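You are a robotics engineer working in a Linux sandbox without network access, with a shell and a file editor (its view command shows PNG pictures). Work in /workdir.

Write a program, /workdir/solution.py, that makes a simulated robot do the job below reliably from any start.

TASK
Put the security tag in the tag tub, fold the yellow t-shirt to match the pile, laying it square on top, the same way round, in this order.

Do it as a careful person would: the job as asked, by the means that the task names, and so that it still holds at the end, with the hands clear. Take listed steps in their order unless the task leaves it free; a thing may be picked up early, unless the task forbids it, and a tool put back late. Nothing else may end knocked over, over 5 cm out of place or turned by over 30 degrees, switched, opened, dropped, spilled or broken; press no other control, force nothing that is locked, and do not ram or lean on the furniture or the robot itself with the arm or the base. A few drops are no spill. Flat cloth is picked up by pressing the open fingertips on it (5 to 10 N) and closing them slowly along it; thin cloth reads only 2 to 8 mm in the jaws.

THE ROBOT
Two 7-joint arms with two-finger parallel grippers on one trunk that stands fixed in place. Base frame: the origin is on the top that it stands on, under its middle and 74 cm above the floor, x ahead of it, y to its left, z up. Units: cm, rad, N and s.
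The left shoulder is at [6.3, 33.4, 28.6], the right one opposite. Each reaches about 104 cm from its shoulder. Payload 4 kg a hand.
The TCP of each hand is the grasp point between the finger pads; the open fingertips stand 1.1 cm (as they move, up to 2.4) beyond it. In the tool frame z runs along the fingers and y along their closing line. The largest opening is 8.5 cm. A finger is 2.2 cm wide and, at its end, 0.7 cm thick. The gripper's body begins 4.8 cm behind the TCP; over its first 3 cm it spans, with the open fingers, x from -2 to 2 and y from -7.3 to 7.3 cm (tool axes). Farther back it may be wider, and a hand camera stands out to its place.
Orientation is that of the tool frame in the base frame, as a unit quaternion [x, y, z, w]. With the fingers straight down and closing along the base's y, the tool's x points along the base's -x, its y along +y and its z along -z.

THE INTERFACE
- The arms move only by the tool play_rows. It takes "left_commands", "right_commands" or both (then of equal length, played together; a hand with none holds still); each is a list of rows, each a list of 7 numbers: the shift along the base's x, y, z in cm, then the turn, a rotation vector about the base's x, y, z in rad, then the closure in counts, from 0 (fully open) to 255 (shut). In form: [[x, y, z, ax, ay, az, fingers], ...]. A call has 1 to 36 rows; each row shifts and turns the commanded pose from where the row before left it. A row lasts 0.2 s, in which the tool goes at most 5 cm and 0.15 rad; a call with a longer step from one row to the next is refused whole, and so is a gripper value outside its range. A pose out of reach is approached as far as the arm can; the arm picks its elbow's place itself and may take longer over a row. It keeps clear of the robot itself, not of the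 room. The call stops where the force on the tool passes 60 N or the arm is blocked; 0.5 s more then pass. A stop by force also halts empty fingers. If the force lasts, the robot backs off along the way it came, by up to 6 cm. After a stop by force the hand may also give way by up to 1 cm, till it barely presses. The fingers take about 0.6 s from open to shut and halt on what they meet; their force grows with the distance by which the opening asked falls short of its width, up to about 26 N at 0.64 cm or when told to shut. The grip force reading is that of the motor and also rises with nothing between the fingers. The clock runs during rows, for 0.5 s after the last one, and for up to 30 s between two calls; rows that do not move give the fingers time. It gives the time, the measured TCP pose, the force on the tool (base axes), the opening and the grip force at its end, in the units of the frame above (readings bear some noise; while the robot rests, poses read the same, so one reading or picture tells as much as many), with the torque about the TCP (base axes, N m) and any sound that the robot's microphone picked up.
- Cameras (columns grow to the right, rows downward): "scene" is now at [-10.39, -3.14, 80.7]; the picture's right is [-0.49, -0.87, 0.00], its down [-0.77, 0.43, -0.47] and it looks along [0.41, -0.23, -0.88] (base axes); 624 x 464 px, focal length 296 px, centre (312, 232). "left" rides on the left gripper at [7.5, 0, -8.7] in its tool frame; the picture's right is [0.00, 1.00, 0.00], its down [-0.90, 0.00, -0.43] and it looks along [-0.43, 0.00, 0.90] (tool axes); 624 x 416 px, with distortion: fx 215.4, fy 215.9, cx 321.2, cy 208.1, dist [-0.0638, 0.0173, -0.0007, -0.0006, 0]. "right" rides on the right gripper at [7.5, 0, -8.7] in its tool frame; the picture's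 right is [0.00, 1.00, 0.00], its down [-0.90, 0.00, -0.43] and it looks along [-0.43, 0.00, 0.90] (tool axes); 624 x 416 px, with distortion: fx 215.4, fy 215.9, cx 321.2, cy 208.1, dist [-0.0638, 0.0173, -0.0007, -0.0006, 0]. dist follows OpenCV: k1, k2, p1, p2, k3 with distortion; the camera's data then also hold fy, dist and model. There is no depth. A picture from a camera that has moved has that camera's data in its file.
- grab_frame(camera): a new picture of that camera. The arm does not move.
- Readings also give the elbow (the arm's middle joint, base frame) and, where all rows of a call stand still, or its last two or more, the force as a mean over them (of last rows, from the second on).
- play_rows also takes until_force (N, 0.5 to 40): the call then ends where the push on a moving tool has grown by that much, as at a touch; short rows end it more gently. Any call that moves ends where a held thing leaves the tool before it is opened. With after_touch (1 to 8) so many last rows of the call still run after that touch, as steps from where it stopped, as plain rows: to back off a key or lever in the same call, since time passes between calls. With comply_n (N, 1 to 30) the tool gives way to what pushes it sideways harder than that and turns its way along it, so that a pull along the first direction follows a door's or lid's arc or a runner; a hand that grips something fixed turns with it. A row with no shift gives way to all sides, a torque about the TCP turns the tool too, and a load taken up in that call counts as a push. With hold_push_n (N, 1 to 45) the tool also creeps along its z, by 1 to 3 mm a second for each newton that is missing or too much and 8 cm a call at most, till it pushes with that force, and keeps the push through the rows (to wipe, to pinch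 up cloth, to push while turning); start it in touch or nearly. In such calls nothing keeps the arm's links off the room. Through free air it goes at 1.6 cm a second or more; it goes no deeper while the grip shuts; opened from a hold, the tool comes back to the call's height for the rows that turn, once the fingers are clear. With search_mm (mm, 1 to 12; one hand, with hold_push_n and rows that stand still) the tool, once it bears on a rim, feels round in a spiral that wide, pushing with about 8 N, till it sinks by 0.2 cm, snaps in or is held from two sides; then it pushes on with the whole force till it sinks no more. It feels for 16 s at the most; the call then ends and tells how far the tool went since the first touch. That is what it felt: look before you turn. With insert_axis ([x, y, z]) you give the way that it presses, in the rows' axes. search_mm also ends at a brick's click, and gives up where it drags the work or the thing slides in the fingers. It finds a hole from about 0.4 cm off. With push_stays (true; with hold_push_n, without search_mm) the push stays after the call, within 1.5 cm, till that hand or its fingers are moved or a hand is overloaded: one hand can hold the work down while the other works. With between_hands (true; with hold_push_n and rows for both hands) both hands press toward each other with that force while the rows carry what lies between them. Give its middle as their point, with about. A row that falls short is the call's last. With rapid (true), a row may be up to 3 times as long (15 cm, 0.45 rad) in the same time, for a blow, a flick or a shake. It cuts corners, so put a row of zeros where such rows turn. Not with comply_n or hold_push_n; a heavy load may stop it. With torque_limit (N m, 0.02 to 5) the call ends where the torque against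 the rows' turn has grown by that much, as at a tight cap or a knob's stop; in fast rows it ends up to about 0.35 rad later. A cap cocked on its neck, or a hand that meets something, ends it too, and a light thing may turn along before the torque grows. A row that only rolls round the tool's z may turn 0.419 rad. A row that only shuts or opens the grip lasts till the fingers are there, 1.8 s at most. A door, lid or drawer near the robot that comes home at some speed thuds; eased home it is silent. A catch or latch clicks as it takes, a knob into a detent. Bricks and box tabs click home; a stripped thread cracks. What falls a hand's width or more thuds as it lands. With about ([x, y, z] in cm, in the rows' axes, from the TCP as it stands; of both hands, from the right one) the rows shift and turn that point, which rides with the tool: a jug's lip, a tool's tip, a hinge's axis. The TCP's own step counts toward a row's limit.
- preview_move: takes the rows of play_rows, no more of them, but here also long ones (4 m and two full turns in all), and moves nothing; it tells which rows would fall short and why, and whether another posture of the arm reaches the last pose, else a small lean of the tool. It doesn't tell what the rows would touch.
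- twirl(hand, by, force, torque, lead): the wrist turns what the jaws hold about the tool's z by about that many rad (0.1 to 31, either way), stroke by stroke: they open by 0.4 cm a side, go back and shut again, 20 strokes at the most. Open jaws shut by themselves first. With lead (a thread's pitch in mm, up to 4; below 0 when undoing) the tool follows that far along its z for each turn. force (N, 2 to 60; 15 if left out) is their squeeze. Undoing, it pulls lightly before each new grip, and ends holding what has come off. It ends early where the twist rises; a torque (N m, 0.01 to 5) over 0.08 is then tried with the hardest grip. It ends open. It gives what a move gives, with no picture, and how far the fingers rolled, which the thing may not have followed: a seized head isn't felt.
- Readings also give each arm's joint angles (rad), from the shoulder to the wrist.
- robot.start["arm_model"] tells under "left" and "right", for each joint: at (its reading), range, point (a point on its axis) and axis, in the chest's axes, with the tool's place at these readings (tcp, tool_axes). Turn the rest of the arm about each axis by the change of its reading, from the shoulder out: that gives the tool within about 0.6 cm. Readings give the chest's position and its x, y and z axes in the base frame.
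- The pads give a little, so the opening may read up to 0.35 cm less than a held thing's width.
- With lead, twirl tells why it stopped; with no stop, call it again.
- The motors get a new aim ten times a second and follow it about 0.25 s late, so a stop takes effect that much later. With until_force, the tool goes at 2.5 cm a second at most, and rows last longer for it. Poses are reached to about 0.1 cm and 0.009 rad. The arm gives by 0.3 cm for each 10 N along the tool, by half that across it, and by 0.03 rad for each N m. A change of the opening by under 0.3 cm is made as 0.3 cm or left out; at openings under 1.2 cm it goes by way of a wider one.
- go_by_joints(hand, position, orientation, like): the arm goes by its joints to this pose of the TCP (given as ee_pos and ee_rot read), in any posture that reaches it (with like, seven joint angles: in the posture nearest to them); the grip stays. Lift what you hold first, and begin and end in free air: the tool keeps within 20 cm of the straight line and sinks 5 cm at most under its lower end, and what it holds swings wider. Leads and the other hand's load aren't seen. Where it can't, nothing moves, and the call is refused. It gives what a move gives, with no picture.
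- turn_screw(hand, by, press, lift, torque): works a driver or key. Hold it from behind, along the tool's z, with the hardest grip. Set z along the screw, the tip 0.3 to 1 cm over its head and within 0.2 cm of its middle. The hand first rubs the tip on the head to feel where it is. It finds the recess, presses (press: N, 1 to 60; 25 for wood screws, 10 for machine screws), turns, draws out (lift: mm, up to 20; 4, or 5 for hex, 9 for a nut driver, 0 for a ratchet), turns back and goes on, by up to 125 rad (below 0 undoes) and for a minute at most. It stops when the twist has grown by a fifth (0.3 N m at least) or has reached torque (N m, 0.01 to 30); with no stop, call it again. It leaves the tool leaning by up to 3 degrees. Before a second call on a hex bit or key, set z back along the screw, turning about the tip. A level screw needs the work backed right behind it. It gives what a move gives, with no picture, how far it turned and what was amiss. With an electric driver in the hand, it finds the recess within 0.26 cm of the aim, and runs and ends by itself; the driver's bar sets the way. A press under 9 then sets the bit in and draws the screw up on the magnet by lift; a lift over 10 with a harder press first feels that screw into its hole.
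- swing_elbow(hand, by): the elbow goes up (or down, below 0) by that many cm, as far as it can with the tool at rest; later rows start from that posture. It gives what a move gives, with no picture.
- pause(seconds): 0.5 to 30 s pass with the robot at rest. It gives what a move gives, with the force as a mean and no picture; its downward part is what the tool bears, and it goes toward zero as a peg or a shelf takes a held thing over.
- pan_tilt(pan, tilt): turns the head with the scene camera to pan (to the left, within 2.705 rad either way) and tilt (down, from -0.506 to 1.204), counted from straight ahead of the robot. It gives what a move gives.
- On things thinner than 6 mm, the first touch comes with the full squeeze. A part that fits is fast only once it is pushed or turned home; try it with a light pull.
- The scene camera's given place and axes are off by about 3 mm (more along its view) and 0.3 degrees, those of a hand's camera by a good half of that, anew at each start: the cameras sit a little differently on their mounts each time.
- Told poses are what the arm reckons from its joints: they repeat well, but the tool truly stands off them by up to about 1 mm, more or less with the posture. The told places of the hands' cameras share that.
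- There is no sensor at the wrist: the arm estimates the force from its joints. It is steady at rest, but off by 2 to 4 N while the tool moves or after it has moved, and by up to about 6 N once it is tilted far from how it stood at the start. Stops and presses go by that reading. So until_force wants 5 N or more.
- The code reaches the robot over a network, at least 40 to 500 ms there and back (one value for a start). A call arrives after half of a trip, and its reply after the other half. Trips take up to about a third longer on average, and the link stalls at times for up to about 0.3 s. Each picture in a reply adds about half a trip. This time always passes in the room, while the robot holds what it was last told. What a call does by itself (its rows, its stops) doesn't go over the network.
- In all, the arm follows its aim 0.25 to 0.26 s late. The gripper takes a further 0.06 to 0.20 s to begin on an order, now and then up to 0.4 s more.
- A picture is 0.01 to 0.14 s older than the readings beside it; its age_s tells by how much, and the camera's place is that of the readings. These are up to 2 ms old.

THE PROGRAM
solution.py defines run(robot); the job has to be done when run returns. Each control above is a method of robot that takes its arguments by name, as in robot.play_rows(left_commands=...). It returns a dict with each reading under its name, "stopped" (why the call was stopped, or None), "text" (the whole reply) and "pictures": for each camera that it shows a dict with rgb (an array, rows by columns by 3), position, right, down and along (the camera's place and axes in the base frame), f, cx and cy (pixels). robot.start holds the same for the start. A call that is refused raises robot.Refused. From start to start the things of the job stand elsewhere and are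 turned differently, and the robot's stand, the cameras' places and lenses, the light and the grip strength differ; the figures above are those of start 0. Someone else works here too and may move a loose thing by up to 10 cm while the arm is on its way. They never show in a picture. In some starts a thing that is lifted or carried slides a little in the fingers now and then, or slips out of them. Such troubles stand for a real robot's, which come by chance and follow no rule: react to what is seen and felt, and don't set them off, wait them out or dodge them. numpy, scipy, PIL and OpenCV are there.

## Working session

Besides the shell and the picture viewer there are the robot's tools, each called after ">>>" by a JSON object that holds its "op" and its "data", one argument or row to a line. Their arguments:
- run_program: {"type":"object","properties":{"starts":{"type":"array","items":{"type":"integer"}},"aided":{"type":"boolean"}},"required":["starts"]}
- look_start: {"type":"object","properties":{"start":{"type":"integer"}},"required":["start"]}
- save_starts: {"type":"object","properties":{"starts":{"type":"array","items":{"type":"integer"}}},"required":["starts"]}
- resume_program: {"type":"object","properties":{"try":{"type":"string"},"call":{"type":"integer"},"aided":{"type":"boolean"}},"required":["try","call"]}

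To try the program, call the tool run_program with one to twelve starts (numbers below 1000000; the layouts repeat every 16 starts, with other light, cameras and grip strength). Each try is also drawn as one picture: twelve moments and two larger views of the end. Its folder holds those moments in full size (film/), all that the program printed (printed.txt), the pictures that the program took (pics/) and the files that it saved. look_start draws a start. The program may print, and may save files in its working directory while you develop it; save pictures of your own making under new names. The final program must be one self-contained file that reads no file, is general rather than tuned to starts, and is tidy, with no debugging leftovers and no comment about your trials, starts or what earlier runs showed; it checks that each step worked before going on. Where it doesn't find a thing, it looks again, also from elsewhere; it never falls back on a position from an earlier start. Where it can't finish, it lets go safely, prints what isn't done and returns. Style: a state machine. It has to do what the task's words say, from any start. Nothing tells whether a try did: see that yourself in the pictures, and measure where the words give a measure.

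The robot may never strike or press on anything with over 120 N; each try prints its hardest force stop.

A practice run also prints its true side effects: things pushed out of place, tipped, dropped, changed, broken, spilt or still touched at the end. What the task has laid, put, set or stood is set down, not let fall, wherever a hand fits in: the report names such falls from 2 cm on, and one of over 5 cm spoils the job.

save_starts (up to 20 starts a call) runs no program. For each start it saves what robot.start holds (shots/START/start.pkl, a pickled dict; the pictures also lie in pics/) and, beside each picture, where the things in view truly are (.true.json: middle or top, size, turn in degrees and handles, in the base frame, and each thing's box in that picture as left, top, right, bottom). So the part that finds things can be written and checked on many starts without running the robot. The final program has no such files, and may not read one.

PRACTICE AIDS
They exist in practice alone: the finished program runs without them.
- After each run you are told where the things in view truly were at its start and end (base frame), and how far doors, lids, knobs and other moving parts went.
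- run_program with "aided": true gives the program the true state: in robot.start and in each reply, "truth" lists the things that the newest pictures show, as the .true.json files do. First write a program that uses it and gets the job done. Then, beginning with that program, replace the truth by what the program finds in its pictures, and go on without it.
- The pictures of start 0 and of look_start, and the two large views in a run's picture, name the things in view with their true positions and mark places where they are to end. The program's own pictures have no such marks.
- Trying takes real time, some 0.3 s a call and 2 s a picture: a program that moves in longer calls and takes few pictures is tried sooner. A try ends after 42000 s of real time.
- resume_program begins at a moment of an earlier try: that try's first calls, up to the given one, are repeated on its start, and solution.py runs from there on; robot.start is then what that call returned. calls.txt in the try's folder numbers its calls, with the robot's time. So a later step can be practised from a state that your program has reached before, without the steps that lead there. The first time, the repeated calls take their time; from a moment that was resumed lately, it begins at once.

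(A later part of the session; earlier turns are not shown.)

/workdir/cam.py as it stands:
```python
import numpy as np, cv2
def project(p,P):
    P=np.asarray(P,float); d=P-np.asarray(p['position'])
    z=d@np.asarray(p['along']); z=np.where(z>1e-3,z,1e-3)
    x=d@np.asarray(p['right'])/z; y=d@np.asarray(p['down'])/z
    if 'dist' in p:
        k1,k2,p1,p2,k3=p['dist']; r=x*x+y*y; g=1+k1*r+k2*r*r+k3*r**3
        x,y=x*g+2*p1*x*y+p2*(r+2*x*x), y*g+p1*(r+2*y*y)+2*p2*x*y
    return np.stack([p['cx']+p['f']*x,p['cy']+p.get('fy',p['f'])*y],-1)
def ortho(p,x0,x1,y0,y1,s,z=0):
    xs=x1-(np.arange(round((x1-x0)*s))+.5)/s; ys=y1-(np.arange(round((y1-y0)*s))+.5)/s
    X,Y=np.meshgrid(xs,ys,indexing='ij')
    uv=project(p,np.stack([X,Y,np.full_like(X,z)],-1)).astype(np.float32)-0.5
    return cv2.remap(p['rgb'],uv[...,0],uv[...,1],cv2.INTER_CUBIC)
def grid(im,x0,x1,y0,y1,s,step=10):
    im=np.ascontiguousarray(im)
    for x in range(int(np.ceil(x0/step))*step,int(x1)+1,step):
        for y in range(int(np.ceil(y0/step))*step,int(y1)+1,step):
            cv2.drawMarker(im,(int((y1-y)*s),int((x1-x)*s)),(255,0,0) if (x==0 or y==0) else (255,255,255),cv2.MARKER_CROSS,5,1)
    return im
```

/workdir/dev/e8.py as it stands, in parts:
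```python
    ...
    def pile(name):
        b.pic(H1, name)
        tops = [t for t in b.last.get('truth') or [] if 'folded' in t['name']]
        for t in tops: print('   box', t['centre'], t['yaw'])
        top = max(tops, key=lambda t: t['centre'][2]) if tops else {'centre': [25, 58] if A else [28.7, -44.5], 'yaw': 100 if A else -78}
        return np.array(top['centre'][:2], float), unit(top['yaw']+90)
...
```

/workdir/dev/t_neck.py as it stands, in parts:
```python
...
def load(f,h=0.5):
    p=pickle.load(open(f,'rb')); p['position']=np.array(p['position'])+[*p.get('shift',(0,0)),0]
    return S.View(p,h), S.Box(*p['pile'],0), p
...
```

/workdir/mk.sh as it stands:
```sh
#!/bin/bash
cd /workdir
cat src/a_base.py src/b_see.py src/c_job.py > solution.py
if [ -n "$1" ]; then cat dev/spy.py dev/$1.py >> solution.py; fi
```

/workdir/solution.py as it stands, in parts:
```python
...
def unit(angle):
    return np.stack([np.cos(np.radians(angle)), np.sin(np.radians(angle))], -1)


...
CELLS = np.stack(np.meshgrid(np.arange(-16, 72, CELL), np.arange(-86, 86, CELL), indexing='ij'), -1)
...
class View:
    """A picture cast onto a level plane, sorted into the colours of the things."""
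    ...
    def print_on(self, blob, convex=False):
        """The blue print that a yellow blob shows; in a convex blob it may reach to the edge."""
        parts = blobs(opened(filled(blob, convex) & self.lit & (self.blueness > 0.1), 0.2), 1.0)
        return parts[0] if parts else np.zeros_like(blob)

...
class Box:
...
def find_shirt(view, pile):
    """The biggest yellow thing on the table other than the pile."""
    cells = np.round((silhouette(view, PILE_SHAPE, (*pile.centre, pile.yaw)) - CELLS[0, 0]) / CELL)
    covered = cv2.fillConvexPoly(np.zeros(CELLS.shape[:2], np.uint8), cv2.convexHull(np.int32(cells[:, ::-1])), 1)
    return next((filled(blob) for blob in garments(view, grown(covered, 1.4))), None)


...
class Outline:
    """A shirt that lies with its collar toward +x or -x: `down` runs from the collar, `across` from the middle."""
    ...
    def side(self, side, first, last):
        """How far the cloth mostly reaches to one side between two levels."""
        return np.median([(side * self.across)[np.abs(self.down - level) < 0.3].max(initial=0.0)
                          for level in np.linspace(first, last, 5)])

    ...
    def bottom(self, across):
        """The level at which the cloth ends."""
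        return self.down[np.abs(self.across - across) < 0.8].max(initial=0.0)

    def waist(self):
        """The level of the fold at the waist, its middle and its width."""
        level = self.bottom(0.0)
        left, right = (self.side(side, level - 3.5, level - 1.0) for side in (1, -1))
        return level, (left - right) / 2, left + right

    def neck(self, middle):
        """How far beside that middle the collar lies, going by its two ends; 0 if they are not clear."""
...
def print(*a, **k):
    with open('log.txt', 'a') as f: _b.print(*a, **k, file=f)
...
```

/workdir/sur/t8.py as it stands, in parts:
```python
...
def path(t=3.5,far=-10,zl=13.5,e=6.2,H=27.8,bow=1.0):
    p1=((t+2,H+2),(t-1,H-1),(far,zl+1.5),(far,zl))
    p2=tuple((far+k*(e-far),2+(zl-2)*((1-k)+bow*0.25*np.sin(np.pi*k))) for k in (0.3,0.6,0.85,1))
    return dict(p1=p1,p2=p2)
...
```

View /workdir/v/m1.png

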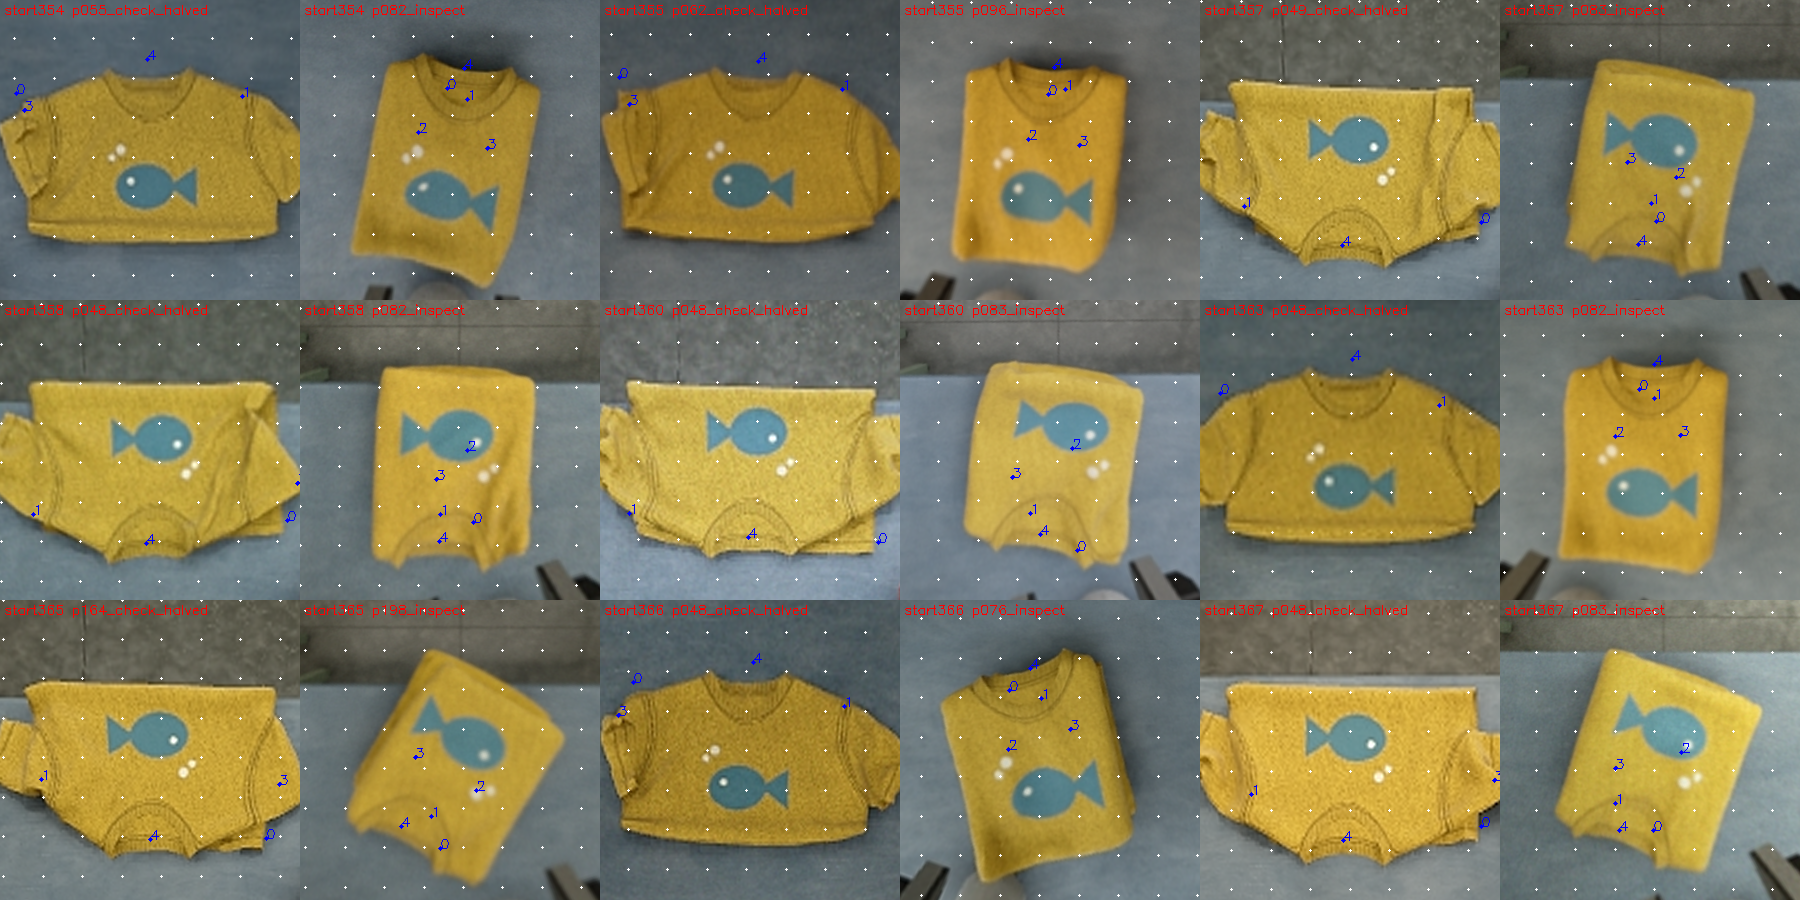

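```bash
cd /workdir; python stage.py 025 lay_flat:0,take_waist:0,take_waist:1,take_waist:2,check_halved:0 5 360 22 0.5 355 365 360 358; cp v/m.png v/m1.png; for s in 355 365; do awk '/^== lay_flat/{c++} c==1' runs/025_start$s/log.txt | awk '/^== check_halved/{exit} 1' | grep -v "pile \[" | sed 's/ q\[[^]]*\]//g' | cut -c1-170 | tail -n +7 | head -42 | grep -v "shirt hem" ; echo; done
```

```text
#37 t=116.1 real=112   l [30.4,5.8,2.0] 90 [0,0] F1 w0.32 n12 r [30.3,-20.9,2.2] 270 [0,0] F2 w0.27 n12
#38 t=119.0 real=68   l [30.3,5.7,11.2] 90 [0,0] F1 w2.84 n7 r [30.4,-20.8,11.1] 270 [0,0] F1 w2.87 n7
#39 t=124.6 real=13   l [40.0,58.0,28.0] 195 [0,0] F1 w2.84 n20 r [40.0,-58.0,28.0] 164 [0,0] F2 w2.87 n20
== take_waist
#40 t=None real=2 grab_frame scene
#41 t=130.3 real=12   l [48.0,5.3,15.0] 90 [0,0] F1 w4.64 n16 r [47.6,-25.0,15.1] 270 [0,0] F3 w4.49 n16
#42 t=133.7 real=93   l [48.1,5.2,0.4] 90 [0,0] F7 w0.65 n13 r [47.7,-25.0,0.4] 270 [0,0] F8 w0.0 n13
#43 t=136.1 real=73   l [48.0,7.7,9.2] 90 [0,0] F1 w2.87 n7 r [47.5,-27.4,9.2] 270 [0,0] F3 w2.87 n7
#44 t=141.2 real=12   l [40.0,58.1,27.9] 195 [0,0] F1 w2.87 n21 r [39.9,-58.0,28.0] 165 [0,0] F2 w2.87 n21
== take_waist
#45 t=None real=2 grab_frame scene
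#46 t=146.2 real=10   l [49.3,5.1,14.9] 90 [0,0] F1 w4.35 n17 r [48.4,-25.0,14.9] 270 [0,0] F2 w4.61 n17
#47 t=150.1 real=103   l [49.3,4.9,0.4] 90 [0,0] F8 w0.77 n13 r [48.4,-25.0,0.4] 270 [0,0] F8 w0.32 n13
== lay_halved
#48 t=151.5 real=51   l [47.2,7.7,8.9] 90 [0,0] F1 w0.0 n12 ERR19.2 r [47.2,-22.6,9.1] 270 [0,0] F3 w0.32 n12 ERR19.0
      TEXT stopped in row 4 (left hand): the held thing left the tool; the commanded pose is now the measured one left joints allow a turn about the tool's z of: [2.967, 
lay_halved: stopped in row 4 (left hand): the held thing left the tool; the commanded pose is now the measured one
== put_back
#49 t=153.3 real=49   l [49.2,5.0,1.4] 90 [0,0] F0 w0.0 n5 r [48.4,-25.0,1.4] 270 [0,0] F3 w0.32 n5
#50 t=155.5 real=51   l [49.2,5.0,10.5] 90 [0,0] F1 w2.87 n7 r [48.4,-25.0,10.5] 270 [0,0] F4 w2.84 n7
#51 t=157.4 real=4   l [50.2,4.9,17.4] 90 [0,0] F1 w2.87 n2 r [46.4,-24.9,17.5] 270 [0,0] F3 w2.84 n2
#52 t=162.8 real=14   l [40.1,57.9,28.1] 195 [0,0] F2 w2.87 n19
#53 t=167.4 real=10   r [40.0,-58.0,28.1] 165 [0,0] F2 w2.84 n19
== take_waist
#54 t=None real=2 grab_frame scene
#55 t=172.2 real=10   l [50.8,4.9,15.0] 90 [0,0] F0 w4.61 n16 r [50.7,-24.9,15.1] 270 [0,0] F2 w4.35 n16
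#56 t=176.1 real=94   l [50.8,4.9,0.4] 90 [0,0] F4 w0.32 n13 r [50.9,-24.9,0.4] 270 [0,0] F5 w0.36 n13
== lay_halved
#57 t=179.3 real=166   l [50.0,7.5,27.6] 90 [0,0] F1 w0.32 n12 r [49.9,-22.6,27.6] 270 [0,0] F4 w0.36 n12
#58 t=181.9 real=192   l [39.8,7.6,13.4] 90 [3,0] F1 w0.32 n9 r [39.7,-22.6,13.4] 270 [3,0] F3 w0.36 n9
#59 t=184.5 real=187   l [27.5,7.6,1.9] 90 [8,0] F1 w0.32 n9 r [27.5,-22.6,1.9] 270 [-2,-4] F2 w0.36 n9

#37 t=108.1 real=98   l [40.4,20.7,2.0] 90 [-22,0] F3 w0.31 n13 r [40.3,-7.3,2.0] 270 [-22,0] F2 w0.41 n13
#38 t=110.9 real=63   l [42.4,20.7,10.7] 90 [-22,0] F3 w2.93 n7 r [42.4,-7.2,10.7] 270 [-22,0] F1 w2.83 n7
#39 t=115.8 real=11   l [40.0,58.2,28.0] 195 [0,0] F3 w2.93 n17 r [39.9,-58.0,28.1] 165 [0,0] F1 w2.83 n17
== take_waist
#40 t=None real=2 grab_frame scene
#41 t=120.9 real=11   l [22.2,25.9,15.0] 90 [0,24] F3 w4.51 n20 r [21.6,-7.3,15.1] 270 [0,0] F2 w4.51 n20
#42 t=127.2 real=14 go_by_joints  l [22.3,25.7,15.0] 90 [0,24] F3 w4.51
#43 t=131.1 real=123   l [22.2,25.6,0.6] 90 [0,24] F5 w0.0 n13 r [21.8,-7.3,0.4] 270 [0,0] F6 w0.36 n13
#44 t=133.1 real=56   l [22.2,25.8,9.2] 90 [0,24] F3 w2.93 n7 r [21.7,-9.7,9.2] 270 [0,0] F1 w2.83 n7
#45 t=138.3 real=12   l [39.9,58.1,28.0] 195 [0,-1] F1 w2.93 n22 r [39.9,-58.0,28.0] 165 [0,0] F2 w2.83 n22
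== take_waist
#46 t=None real=2 grab_frame scene
#47 t=143.4 real=11   l [21.0,26.6,14.9] 90 [0,28] F2 w4.51 n20 r [20.7,-7.3,14.9] 270 [0,0] F1 w4.63 n20
#48 t=146.7 real=94   l [21.0,26.5,0.7] 90 [0,28] F9 w0.17 n13 r [20.9,-7.3,0.4] 270 [1,0] F8 w0.43 n13
== lay_halved
#49 t=150.5 real=188   l [15.9,23.7,27.5] 90 [-24,0] F3 w0.12 n13 r [15.8,-10.3,27.5] 270 [-24,0] F2 w0.41 n13
#50 t=153.8 real=147   l [26.1,23.7,13.2] 90 [-22,0] F2 w0.12 n9 r [26.0,-10.3,13.3] 270 [-22,0] F1 w0.41 n9
#51 t=156.2 real=195   l [38.4,23.6,1.8] 90 [-18,0] F3 w0.12 n9 r [38.3,-10.3,1.8] 270 [-18,0] F2 w0.43 n9
#52 t=158.5 real=77   l [40.0,23.6,10.7] 90 [-18,0] F3 w2.88 n7 r [39.9,-10.4,10.7] 270 [-18,0] F1 w2.88 n7
#53 t=162.7 real=9   l [39.9,58.1,28.1] 195 [0,0] F3 w2.88 n17 r [39.8,-58.1,28.1] 165 [0,0] F1 w2.88 n17
```

View /workdir/v/m1.png

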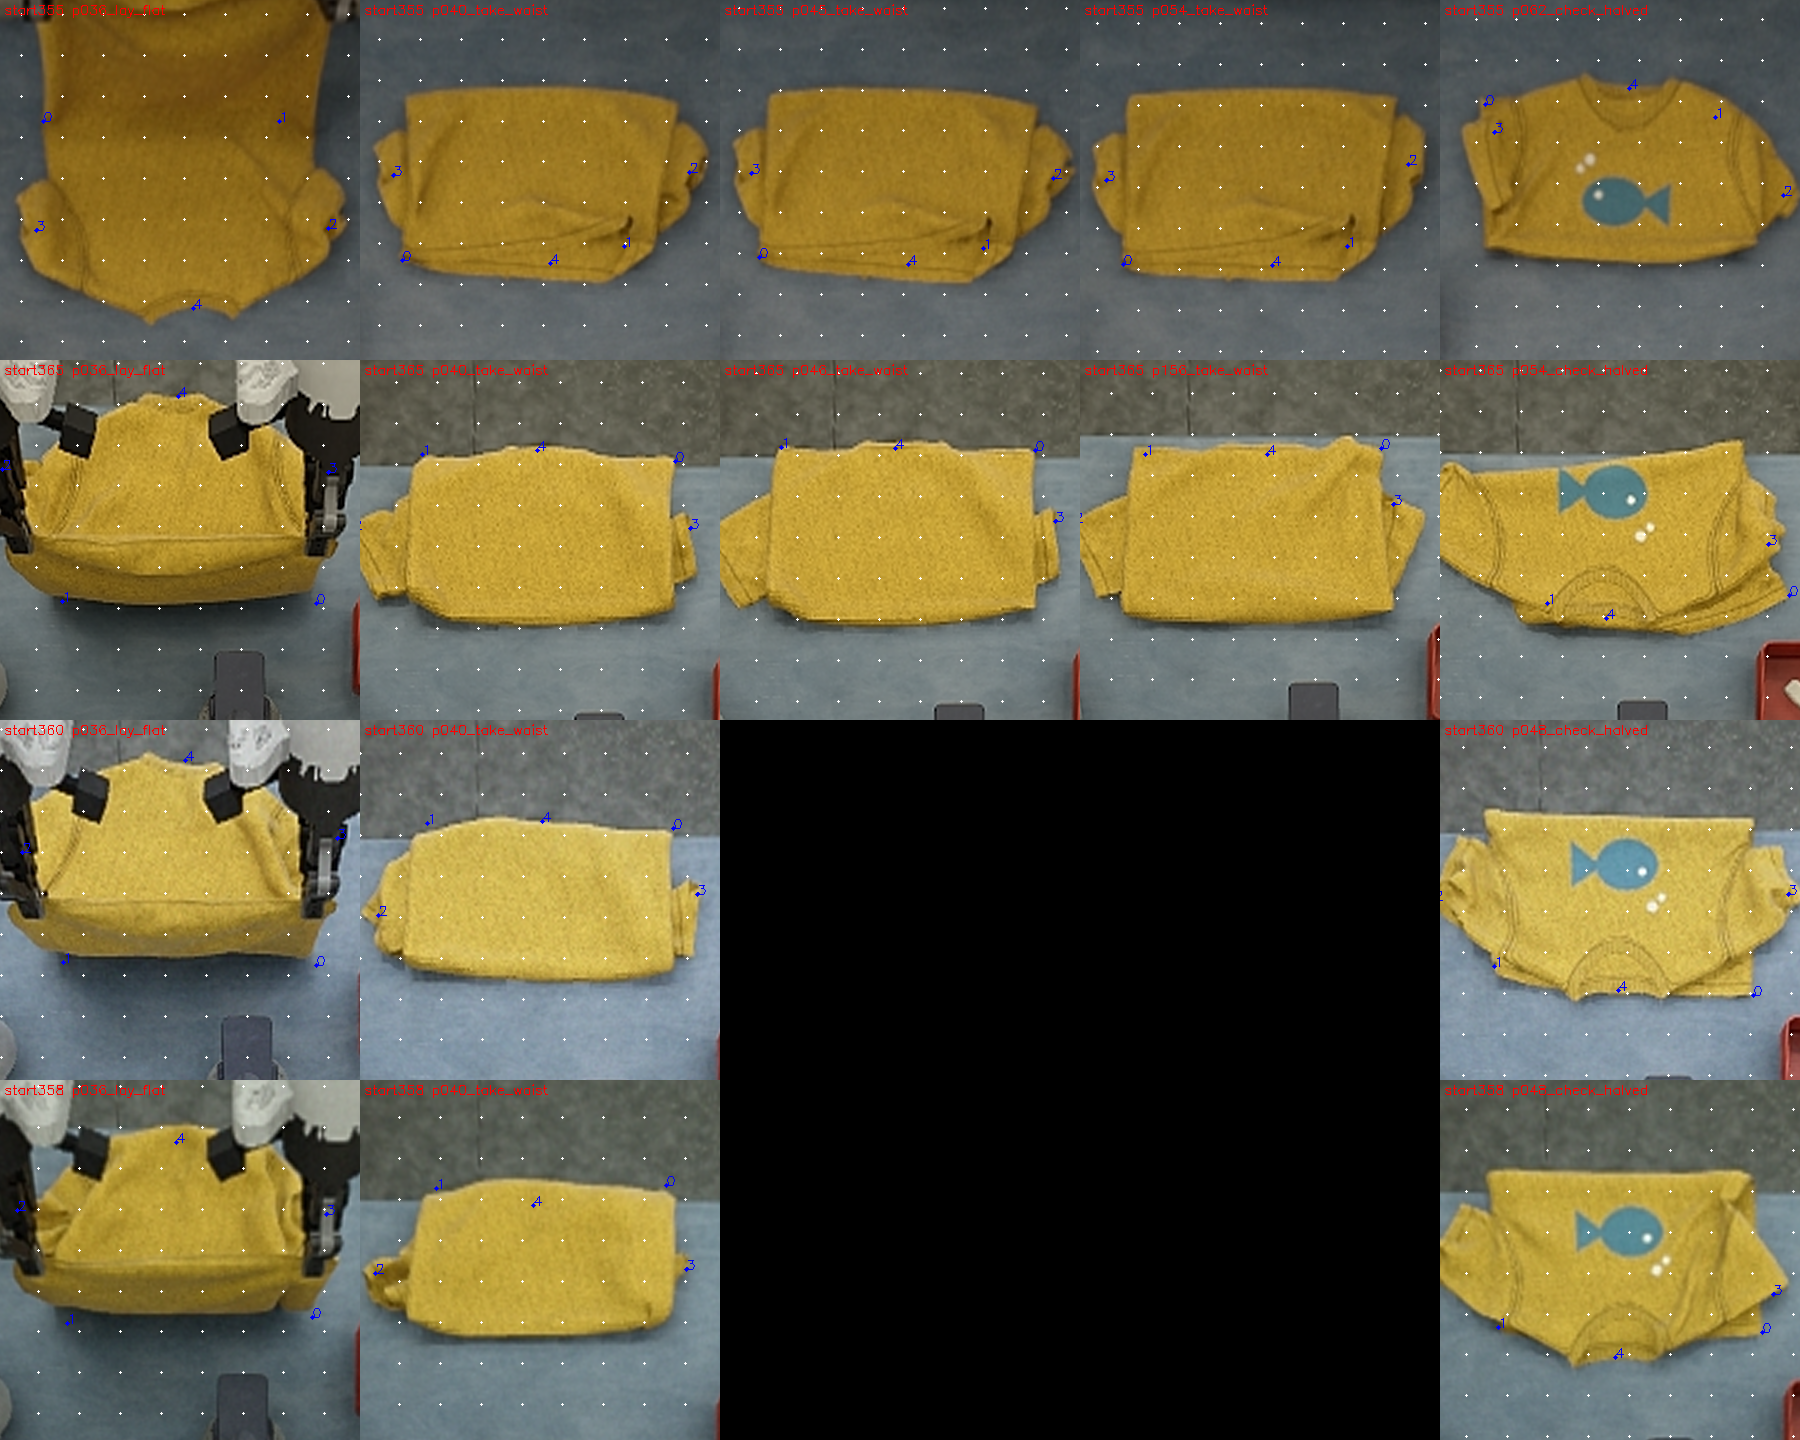

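```bash
cd /workdir; ./mk.sh; cat > dev/t_wid.py <<'EOF'
import sys,glob,pickle,re; sys.path.insert(0,'..'); sys.path.insert(0,'.')
from solution import *
def V(f,h=0.5):
    p=dict(pickle.load(open(f,'rb'))); p['position']=np.array(p['position'])+[*p.get('shift',(0,0)),0]; return p,View(p,h)
W=[];Hh=[]
for run in sys.argv[1:]:
  for d in sorted(glob.glob(f'runs/{run}_*')):
    for f in sorted(glob.glob(d+'/p*.pkl')):
        if f.endswith('take_waist.pkl'):
            p,v=V(f); pile=Box(*p['pile'],0); col=np.sign(unit(pile.yaw)[0]); o=Outline(find_shirt(v,pile),-col)
            s=[o.side(k,o.bottom(12.5*k)-3.1,o.bottom(12.5*k)-.6) for k in (1,-1)]
            if o.bottom(0)>17: W.append(f"{'A' if col<0 else 'B'}{d[-3:]}:{s[0]:.1f}+{s[1]:.1f}={sum(s):.1f}")
        if f.endswith('take_side.pkl'):
            p,v=V(f); pile=Box(*p['pile'],0); col=np.sign(unit(pile.yaw)[0]); m=find_shirt(v,pile); o=Outline(m,col); l,mi,w=o.waist(); mark=v.print_on(m)
            pr=CELLS[mark].mean(0)[1]-o.middle
            T=[t for t in p['truth'] if 'own_corners' in t][0]
            Hh.append(f"{'A' if col<0 else 'B'}{d[-3:]} w{w:.1f} print{col*(pr-mi):+.1f} neck{col*o.neck(mi):+.1f} true{col*(T['neck'][1]-o.middle-mi):+.1f}")
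print(*sorted(W)); print(*sorted(Hh),sep=' | ')
EOF
python dev/t_wid.py 019 022 024 025
```

```text
A320:15.6+15.2=30.8 A320:16.2+16.4=32.6 A321:16.4+17.2=33.6 A325:15.2+17.0=32.2 A325:15.8+16.6=32.4 A327:15.8+16.0=31.8 A327:17.2+15.2=32.4 A333:15.8+15.6=31.4 A333:16.6+16.0=32.6 A333:17.0+15.6=32.6 A335:17.0+15.6=32.6 A335:17.0+16.4=33.4 A342:16.4+15.4=31.8 A342:16.4+16.2=32.6 A343:16.6+15.4=32.0 A346:14.0+16.4=30.4 A346:15.6+14.8=30.4 A351:15.6+15.0=30.6 A351:16.0+17.0=33.0 A351:17.0+15.4=32.4 A352:16.2+16.4=32.6 A353:15.2+15.4=30.6 A357:16.2+16.0=32.2 A358:15.8+16.2=32.0 A360:17.8+16.8=34.6 A362:15.8+16.4=32.2 A365:15.8+17.2=33.0 A365:18.6+17.2=35.8 A365:19.2+17.4=36.6 A367:16.4+16.8=33.2 B322:16.2+16.4=32.6 B323:16.2+17.0=33.2 B323:16.6+14.6=31.2 B324:16.2+16.0=32.2 B324:16.4+16.0=32.4 B329:15.6+17.8=33.4 B329:15.8+16.2=32.0 B329:15.8+16.8=32.6 B331:16.2+16.6=32.8 B331:16.2+17.0=33.2 B334:16.2+16.2=32.4 B334:16.4+16.4=32.8 B340:13.8+17.6=31.4 B340:16.6+16.2=32.8 B345:16.0+16.0=32.0 B345:16.2+16.0=32.2 B354:16.0+16.4=32.4 B355:15.6+17.2=32.8 B355:15.8+17.0=32.8 B355:16.0+17.0=33.0 B363:16.2+16.4=32.6 B366:16.2+16.0=32.2
A320 w32.0 print+0.7 neck-0.0 true+0.5 | A320 w32.6 print+0.2 neck+0.8 true+0.4 | A321 w33.4 print+1.6 neck+0.9 true+0.5 | A325 w32.4 print+0.4 neck-0.0 true+0.0 | A325 w34.4 print+1.1 neck-0.6 true-0.6 | A327 w32.0 print+0.3 neck-0.3 true-0.6 | A333 w30.8 print+0.1 neck+0.4 true+0.4 | A333 w32.0 print+0.3 neck+1.1 true+1.2 | A333 w32.6 print+0.3 neck+0.8 true+0.6 | A335 w31.8 print-0.3 neck-0.3 true-0.4 | A335 w32.2 print-0.6 neck-1.6 true-1.9 | A342 w31.6 print-0.3 neck-0.0 true-1.0 | A346 w29.8 print+1.8 neck+2.8 true+3.3 | A351 w31.4 print+0.8 neck-0.0 true+0.6 | A352 w32.6 print+0.1 neck-0.0 true+0.4 | A353 w31.0 print-0.2 neck-0.0 true+0.1 | A357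 w31.4 print-0.1 neck-1.0 true-1.1 | A358 w32.0 print+0.3 neck-0.0 true-0.7 | A360 w35.0 print+1.4 neck+2.1 true+1.4 | A362 w32.0 print+0.2 neck-0.7 true-0.8 | A365 w32.8 print+0.0 neck+0.1 true+0.1 | A367 w32.8 print-0.3 neck-0.8 true-0.6 | B322 w32.6 print-0.1 neck-1.1 true-1.1 | B323 w32.6 print+0.1 neck+0.0 true+0.2 | B323 w34.6 print+nan neck+0.0 true+16.2 | B324 w32.0 print+0.1 neck+0.3 true+0.3 | B324 w32.2 print-0.2 neck-0.4 true-0.8 | B329 w35.4 print+0.7 neck-0.1 true-0.9 | B331 w32.6 print+0.1 neck+0.2 true+0.2 | B331 w32.6 print-0.1 neck-0.9 true-0.6 | B334 w32.2 print-0.2 neck-0.4 true-0.1 | B345 w31.8 print-0.1 neck-0.1 true-0.3 | B345 w32.0 print-0.1 neck-1.2 true-1.8 | B354 w32.4 print+0.1 neck+0.5 true+0.8 | B355 w32.8 print-0.2 neck-1.4 true-1.1 | B363 w32.4 print+0.0 neck-0.0 true+0.1 | B366 w32.0 print-0.0 neck-0.5 true-0.8/workdir/dev/t_wid.py:15: RuntimeWarning: Mean of empty slice.
  pr=CELLS[mark].mean(0)[1]-o.middle
numpy/_core/_methods.py:136: RuntimeWarning: invalid value encountered in divide
  ret = um.true_divide(
```

```bash
cd /workdir; wc -l src/*.py; cat mk.sh; cat src/a_base.py
```

```text
  385 src/a_base.py
  308 src/b_see.py
  770 src/c_job.py
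 1463 total
#!/bin/bash
cd /workdir
cat src/a_base.py src/b_see.py src/c_job.py > solution.py
if [ -n "$1" ]; then cat dev/spy.py dev/$1.py >> solution.py; fi
"""Puts the security tag in its tub, then folds the t-shirt and lays it on the pile.

Lengths are in cm and angles in degrees, in the base frame. A hand's pose is told by the place of
its closed fingertips, its yaw (the way along the width of the pads, at right angles to the closing
line) and its lean (the way in which the fingers point away from straight down).
"""
from collections import Counter
from contextlib import suppress
from dataclasses import dataclass
from itertools import chain

import cv2
import numpy as np
from scipy.optimize import least_squares
from scipy.spatial.transform import Rotation

HANDS = ('left', 'right')
SIDE = {'left': 1, 'right': -1}
OTHER = {'left': 'right', 'right': 'left'}
ACROSS = np.array([0.0, 1.0])

# The robot.
SHOULDER = {hand: np.array([6.0, 33.0 * SIDE[hand], 28.6]) for hand in HANDS}
TIP = 2.4                       # closed fingertips beyond the TCP
WRIST = 33.35                   # wrist centre behind the closed fingertips
UPPER_ARM, FOREARM = 42.1, 31.4
SPAN = (26.5, 70.0)             # usable distance from shoulder to wrist
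CAMERA = (7.5, 0.0, -11.1)      # a hand's camera, from the closed fingertips
TWIST = 122.0                   # usable yaw to either side of the wrist's middle
MAST_RADIUS, ARM_RADIUS = 5.5, 5.5
# Balls (x, y, z from the fingertips, radius) that cover hand, camera and wrist.
HAND_BALLS = np.array([[0, 4.5, -7, 2.3], [0, -4.5, -7, 2.3], [0, 0, -13, 4.5], [7.5, 0, -11, 2.8],
                       [-6, 0, -12, 2.0], [0, 0, -20, 4.7], [5.5, 0, -20, 3.5], [0, 0, -27, 4.7]])

# The things: the corners of one half of the outline, along and across, and the height.
TAG_SHAPE = ([(-2.7, 1.0), (2.7, 1.0)], 1.5)
TUB_SHAPE = ([(-5.4, 4.6), (-4.6, 5.4), (4.6, 5.4), (5.4, 4.6)], 5.0)
PILE_SHAPE = ([(-10.3, 7.4), (-9.4, 8.3), (8.6, 8.5), (10.9, 4.9)], 6.3)
PILE_LENGTH, PILE_WIDTH, PILE_TOP = 22.9, 18.9, PILE_SHAPE[1]
FOLD_TOP = PILE_TOP + 2.6       # with the folded shirt on it
PRINT_PLACE = (-3.2, 0.0)       # of the print on that shirt, along and across the pile


class Trouble(Exception):
    """A step did not go as it was meant to."""


# ---------------------------------------------------------------- geometry

def wrap(angle):
    return (angle + 180.0) % 360.0 - 180.0


def unit(angle):
    return np.stack([np.cos(np.radians(angle)), np.sin(np.radians(angle))], -1)


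def heading(vector):
    vector = np.asarray(vector)
    return np.degrees(np.arctan2(vector[..., 1], vector[..., 0]))


def norm(vector):
    return np.linalg.norm(vector, axis=-1)


def excess(value):
    return np.maximum(value, 0.0)


def tilting(lean):
    lean = np.radians(lean)
    return Rotation.from_rotvec(np.stack([lean[..., 1], -lean[..., 0], 0 * lean[..., 0]], -1))


def orientation(yaw, lean):
    return tilting(lean) * Rotation.from_euler('z', yaw, degrees=True) * Rotation.from_quat([0, 1, 0, 0])


def yaw_and_lean(rotation):
    axis = rotation.apply([0, 0, 1])
    lean = unit(heading(axis)) * np.degrees(np.arccos(np.clip(-axis[2], -1, 1)))
    return np.degrees((orientation(0, lean).inv() * rotation).as_rotvec()[2]) * -1, lean


def finger_axis(lean):
    lean = np.radians(lean)
    angle = norm(lean)[..., None]
    return np.concatenate([lean * np.sinc(angle / np.pi), -np.cos(angle)], -1)


def closure(opening):
    """Gripper counts for an opening; 0 shuts with full force."""
    if opening <= 0:
        return 255
    return float(np.interp(opening, [0, 2.7, 4.5, 5.2, 8.5], [228, 172, 120, 100, 0]))


def shortening(opening):
    """How far the fingertips draw back as they open."""
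    return float(np.interp(opening, [0, 2, 3.5, 5.2, 7, 8.5], [0, 0.02, 0.1, 0.3, 0.75, 1.3]))


# ---------------------------------------------------------------- reach

LEANS = np.array([(a, b) for a in range(-72, 73, 2) for b in range(-72, 73, 2) if np.hypot(a, b) <= 72], float)


def middle_yaw(hand, tip, lean):
    """The yaw at which the last joint stands in the middle of its range."""
    wrist = np.asarray(tip[:3], float) - WRIST * finger_axis(lean)
    return heading(wrist - SHOULDER[hand]) + 180.0


def strain(hand, tip, leans, roomy=False):
    """For each lean, by how much the arm would be out of reach or too near to the robot itself.

    With `roomy` the upper arm also keeps from standing upright, where the arm may change its posture.
    """
    shoulder = SHOULDER[hand]
    axes = finger_axis(leans)
    wrists = tip - WRIST * axes
    span = norm(wrists - shoulder)
    total = excess(SPAN[0] - span) + excess(span - SPAN[1])
    if roomy:
        total += excess(FOREARM + 5 - norm(wrists - shoulder - (0, 0, UPPER_ARM)))
    for back, radius in ((6, 4), (12, 6), (20, 6), (27, 5), (WRIST, 5.5)):
        spots = tip - back * axes
        own = np.hypot(norm(spots[:, :2] - shoulder[:2]), excess(spots[:, 2] - 33))
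        other = norm(spots[:, :2] - SHOULDER[OTHER[hand]][:2])
        total += excess(radius + MAST_RADIUS + 0.5 - norm(spots[:, :2]))
        total += excess(radius + ARM_RADIUS + 0.5 - own) + excess(radius + ARM_RADIUS + 2 - other)
    arm = wrists[:, :2] - shoulder[:2]
    share = np.clip(-(arm @ shoulder[:2]) / np.maximum(norm(arm) ** 2, 1e-6), 0, 1)
    total += excess(2 * MAST_RADIUS - norm(shoulder[:2] + share[:, None] * arm))
    return total + 20 * ((wrists[:, 0] < shoulder[0]) & (wrists[:, 1] * SIDE[hand] < 0))


def reachable_lean(hand, tips, wish=(0, 0), stiff=None, roomy=False):
    """The lean nearest to the wish that suits one place or several; changes along the heading `stiff` count more."""
    wish = np.asarray(wish, float)
    leans = np.vstack([wish, LEANS])
    worst = np.max([strain(hand, tip[:3], leans, roomy) for tip in np.atleast_2d(tips)], axis=0)
    cost = norm(leans - wish) + 40 * worst
    if stiff is not None:
        cost += 3 * np.abs((leans - wish) @ unit(stiff))
    return leans[np.argmin(cost)]


def easier_yaw(hand, tip, yaw, lean=None):
    """Of a yaw and its opposite, the one that twists the wrist less."""
    middle = middle_yaw(hand, tip, reachable_lean(hand, tip) if lean is None else lean)
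    return middle + wrap(2 * (yaw - middle)) / 2


def plan_grip(hand, tip, yaws, posts=()):
    """The cheapest (cost, yaw, lean) for the fingertips at `tip`, clear of posts (xy, radius, height)."""
    tip = np.asarray(tip, float)
    posts = [((0, 0), MAST_RADIUS, 99), *((SHOULDER[h][:2], ARM_RADIUS, 35) for h in HANDS), *posts]
    leans = LEANS[norm(LEANS) <= 52]
    base = norm(leans) + 40 * strain(hand, tip, leans)
    middle = middle_yaw(hand, tip, leans)
    plans = []
    for yaw in yaws:
        twist = np.abs(wrap(yaw - middle))
        cost = base + 2 * np.abs(leans @ unit(yaw + 90)) + 0.05 * twist + 3 * excess(twist - TWIST)
        balls = tip + np.einsum('nij,kj->nki', orientation(yaw, leans).as_matrix(), HAND_BALLS[:, :3])
        radii = HAND_BALLS[:, 3] + 1.0
        cost += 20 * excess(radii - balls[..., 2]).sum(1)
        for centre, radius, height in posts:
            gap = np.hypot(excess(norm(balls[..., :2] - centre) - radius), excess(balls[..., 2] - height))
            cost += 20 * excess(radii - gap).sum(1)
        plans.append((cost.min(), yaw, leans[np.argmin(cost)]))
    return min(plans, key=lambda plan: plan[0])


def doorway(hand, state):
    """The nearest state in front of the mast and the arms' bases, where a hand has room to turn."""
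    state = state.copy()
    if state[0] < 22:
        out = state[1] * SIDE[hand]
        limit = 16 + 2 * excess(state[0] - 8)
        out = max(out, 56) if out > 33 else np.clip(out, -limit, limit)
        state[:2] = 32 if 0 < out < 33 else 24, out * SIDE[hand]
    return state


def route(hand, start, end):
    """States that lead over the things, on an arc round the shoulder."""
    lifted = [np.array([*state[:2], max(state[2], 15), *state[3:]]) for state in (start, end)]
    if norm(end[:2] - start[:2]) < 12 and abs(end[3] - start[3]) < 20:
        return [start, lifted[0], *[lifted[1]] * 10, end]
    pivot = SHOULDER[hand][:2]
    first, last = (doorway(hand, state) for state in lifted)
    polar = np.array([(norm(state[:2] - pivot), heading(state[:2] - pivot)) for state in (first, last)])
    arc = []
    for share in np.linspace(0, 1, 5):
        state = first + share * (last - first)
        radius, bearing = polar[0] + share * (polar[1] - polar[0])
        bulge = min(1.0, norm(last[:2] - first[:2]) * min(share, 1 - share) / 12)
        state[:2] = pivot + (radius + bulge * (np.clip(radius, 40, 46) - radius)) * unit(bearing)
        state[0] = min(state[0], max(44.0, last[0]))
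        state[4:6] = reachable_lean(hand, state, state[4:6], roomy=True)
        middle = middle_yaw(hand, state, state[4:6])
        state[3] = middle + np.clip(state[3] - middle, -TWIST - 20, TWIST + 20)
        arc.append(state)
    out, back = np.linspace(lifted[0], arc[0], 4)[1:-1], np.linspace(arc[-1], lifted[1], 4)[1:-1]
    for state in (*out, *back):
        state[4:6] = reachable_lean(hand, state, state[4:6])
    return [start, lifted[0], *out, *arc, *back, lifted[1], end]


# ---------------------------------------------------------------- motion

@dataclass
class To:
    """A waypoint; what is left out stays as it is. The lean is a wish unless `exact` is set."""
    at: object = None
    z: float = None
    by: object = None
    yaw: float = None
    lean: object = None
    opening: float = None
    exact: bool = False


class Arms:
    """Moves the hands along waypoints. A state is [x, y, z, yaw, lean x, lean y, closure]."""

    def __init__(self, robot):
        self.robot = robot
        self.reading = dict(robot.start)
        self.state, self.wish = {}, {}
        for hand in HANDS:
            gripping = self.reading[hand + '_finger_force'] > 15
            self.state[hand] = np.array([*self.pose(hand), closure(0 if gripping else self.opening(hand))])
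            self.wish[hand] = self.state[hand][4:6].copy()

    def call(self, control, **arguments):
        reply = getattr(self.robot, control)(**arguments)
        self.reading.update(reply)
        return reply

    def opening(self, hand):
        return self.reading[hand + '_grip_width']

    def tip(self, hand):
        return self.state[hand][:3].copy()

    def yaw(self, hand):
        return self.state[hand][3]

    def lean(self, hand):
        return self.state[hand][4:6].copy()

    def pose(self, hand):
        """The measured pose, with the yaw counted on as far as the wrist is wound."""
        yaw, lean = yaw_and_lean(Rotation.from_quat(self.reading[hand + '_ee_rot']))
        tip = np.array(self.reading[hand + '_ee_pos']) + TIP * finger_axis(lean)
        wound = middle_yaw(hand, tip, lean) - SIDE[hand] * np.degrees(self.reading[hand + '_joint angles'][6])
        return np.array([*tip, wound + wrap(yaw - wound), *lean])

    def targets(self, hand, waypoints):
        states = [self.state[hand].copy()]
        for point in waypoints:
            state = states[-1].copy()
            if point.at is not None:
                state[:len(point.at)] = point.at
            if point.z is not None:
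                state[2] = point.z
            if point.by is not None:
                state[:3] += point.by
            if point.lean is not None:
                state[4:6] = self.wish[hand] = np.array(point.lean, float)
            if not point.exact:
                state[4:6] = reachable_lean(hand, state, self.wish[hand])
            if point.yaw is not None:
                middle = middle_yaw(hand, state, state[4:6])
                state[3] = middle + wrap(point.yaw - middle)
            if point.opening is not None:
                state[6] = closure(point.opening)
            states.append(state)
        return states

    @staticmethod
    def rows(states):
        turns = [orientation(state[3], state[4:6]) for state in states]
        places = [state[:3] - TIP * finger_axis(state[4:6]) for state in states]
        return [[*map(float, places[i] - places[i - 1]), *map(float, (turns[i] * turns[i - 1].inv()).as_rotvec()),
                 int(round(states[i][6]))] for i in range(1, len(states))]

    def move(self, paths, **settings):
        """Plays the hands' waypoints together."""
        self.follow({hand: self.targets(hand, path) for hand, path in paths.items()}, **settings)

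    def follow(self, targets, step=4.5, least=1, most=36, **options):
        """Plays the hands' states together: at most `step` cm a row, `least` rows a leg or more, `most` rows a call."""
        legs = max(map(len, targets.values())) - 1
        steps, counts = np.broadcast_to(step, legs), np.broadcast_to(least, legs)
        tracks = {hand: [states[0]] for hand, states in targets.items()}
        for leg in range(legs):
            ends = {hand: (states[min(leg, len(states) - 1)], states[min(leg + 1, len(states) - 1)])
                    for hand, states in targets.items()}
            count = max(counts[leg], *(int(np.ceil(max(norm(b[:3] - a[:3]) / steps[leg], norm(b[3:6] - a[3:6]) / 8.4,
                                                       abs(b[6] - a[6]) / 255) - 1e-6))
                                       for a, b in ends.values()))
            while count:
                parts = {hand: list(np.linspace(a, b, count + 1)) for hand, (a, b) in ends.items()}
                if all(norm(row[:3]) < 4.95 and norm(row[3:6]) < 0.149
                       for part in parts.values() for row in self.rows(part)):
                    for hand, part in parts.items():
                        tracks[hand] += part[1:]
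                    break
                count += 1
        total = max(map(len, tracks.values())) - 1
        for first in range(0, total, most):
            self.play({hand: track[first:first + most + 1] for hand, track in tracks.items()}, options)

    def send(self, tracks, options):
        return self.call('play_rows', **{hand + '_commands': self.rows(track) for hand, track in tracks.items()},
                         **options)

    def remainder(self, tracks):
        """What is left of the tracks after a call that was broken off."""
        self.call('pause', seconds=0.5)
        poses = {hand: self.pose(hand) for hand in tracks}
        done = np.argmin(sum(norm(np.array(track)[:, :3] - poses[hand][:3]) for hand, track in tracks.items()))
        for hand, track in tracks.items():
            self.state[hand] = np.array([*poses[hand], track[done][6]])
        return {hand: [self.state[hand], *track[max(done, 1):]] for hand, track in tracks.items()}

    def play(self, tracks, options):
        try:
            reply = self.send(tracks, options)
        except self.robot.Refused as refusal:
            print(f'going on from where the hands are, since {refusal}')
            reply = self.send(self.remainder(tracks), options)
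        misses = []
        for hand, track in tracks.items():
            state, pose = track[-1].copy(), self.pose(hand)
            miss = norm(state[:3] - pose[:3])
            pressing = norm(self.reading[hand + '_force']) > 4
            if reply['stopped'] or miss > (1.5 if pressing else 0.4):
                state[:6] = pose
            self.state[hand] = state
            misses.append(miss)
        if 'until_force' not in options if reply['stopped'] else max(misses) > 2.5:
            raise Trouble(reply['stopped'] or f'a hand stopped {max(misses):.1f} cm short')

    def go(self, hand, *waypoints, **settings):
        self.move({hand: waypoints}, **settings)

    def travel(self, goals):
        """Takes hands through free air to their goals, and leaves the arms in the plain elbow-up posture."""
        routes = {hand: route(hand, *self.targets(hand, [goal])) for hand, goal in goals.items()}
        try:
            self.follow(routes, step=4.9, least=0)
        except Trouble as trouble:
            print(f'going by the joints, since {trouble}')
        for hand, states in routes.items():
            self.settle(hand, states[-1])

    def settle(self, hand, state):
        """Goes to a state by the joints, unless the arm stands there in the plain posture."""
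        middle = middle_yaw(hand, state, state[4:6])
        plain = -SIDE[hand] * np.radians([middle - 180, 0, 0, 0, 0, 0, state[3] - middle]) + (0, 0.4, 0, 1.6, 0, 1.1, 0)
        joints = self.reading[hand + '_joint angles']
        arrived = norm(self.tip(hand) - state[:3]) < 1.5 and abs(self.yaw(hand) - state[3]) < 5
        if arrived and max(abs(joints[i] - plain[i]) for i in (0, 2)) < 1.5 and abs(joints[4]) < 2.0:
            return
        if not arrived and self.tip(hand)[2] < 12:
            self.go(hand, To(z=15, exact=True))
        try:
            self.call('go_by_joints', hand=hand, like=[float(v) for v in plain],
                      position=[float(v) for v in state[:3] - TIP * finger_axis(state[4:6])],
                      orientation=[float(v) for v in orientation(state[3], state[4:6]).as_quat()])
        except self.robot.Refused:
            if not arrived:
                raise
        self.state[hand][:6] = self.pose(hand)

    def look(self, camera, height=0.0):
        return View(self.call('grab_frame', camera=camera)['pictures'][camera], height)
```

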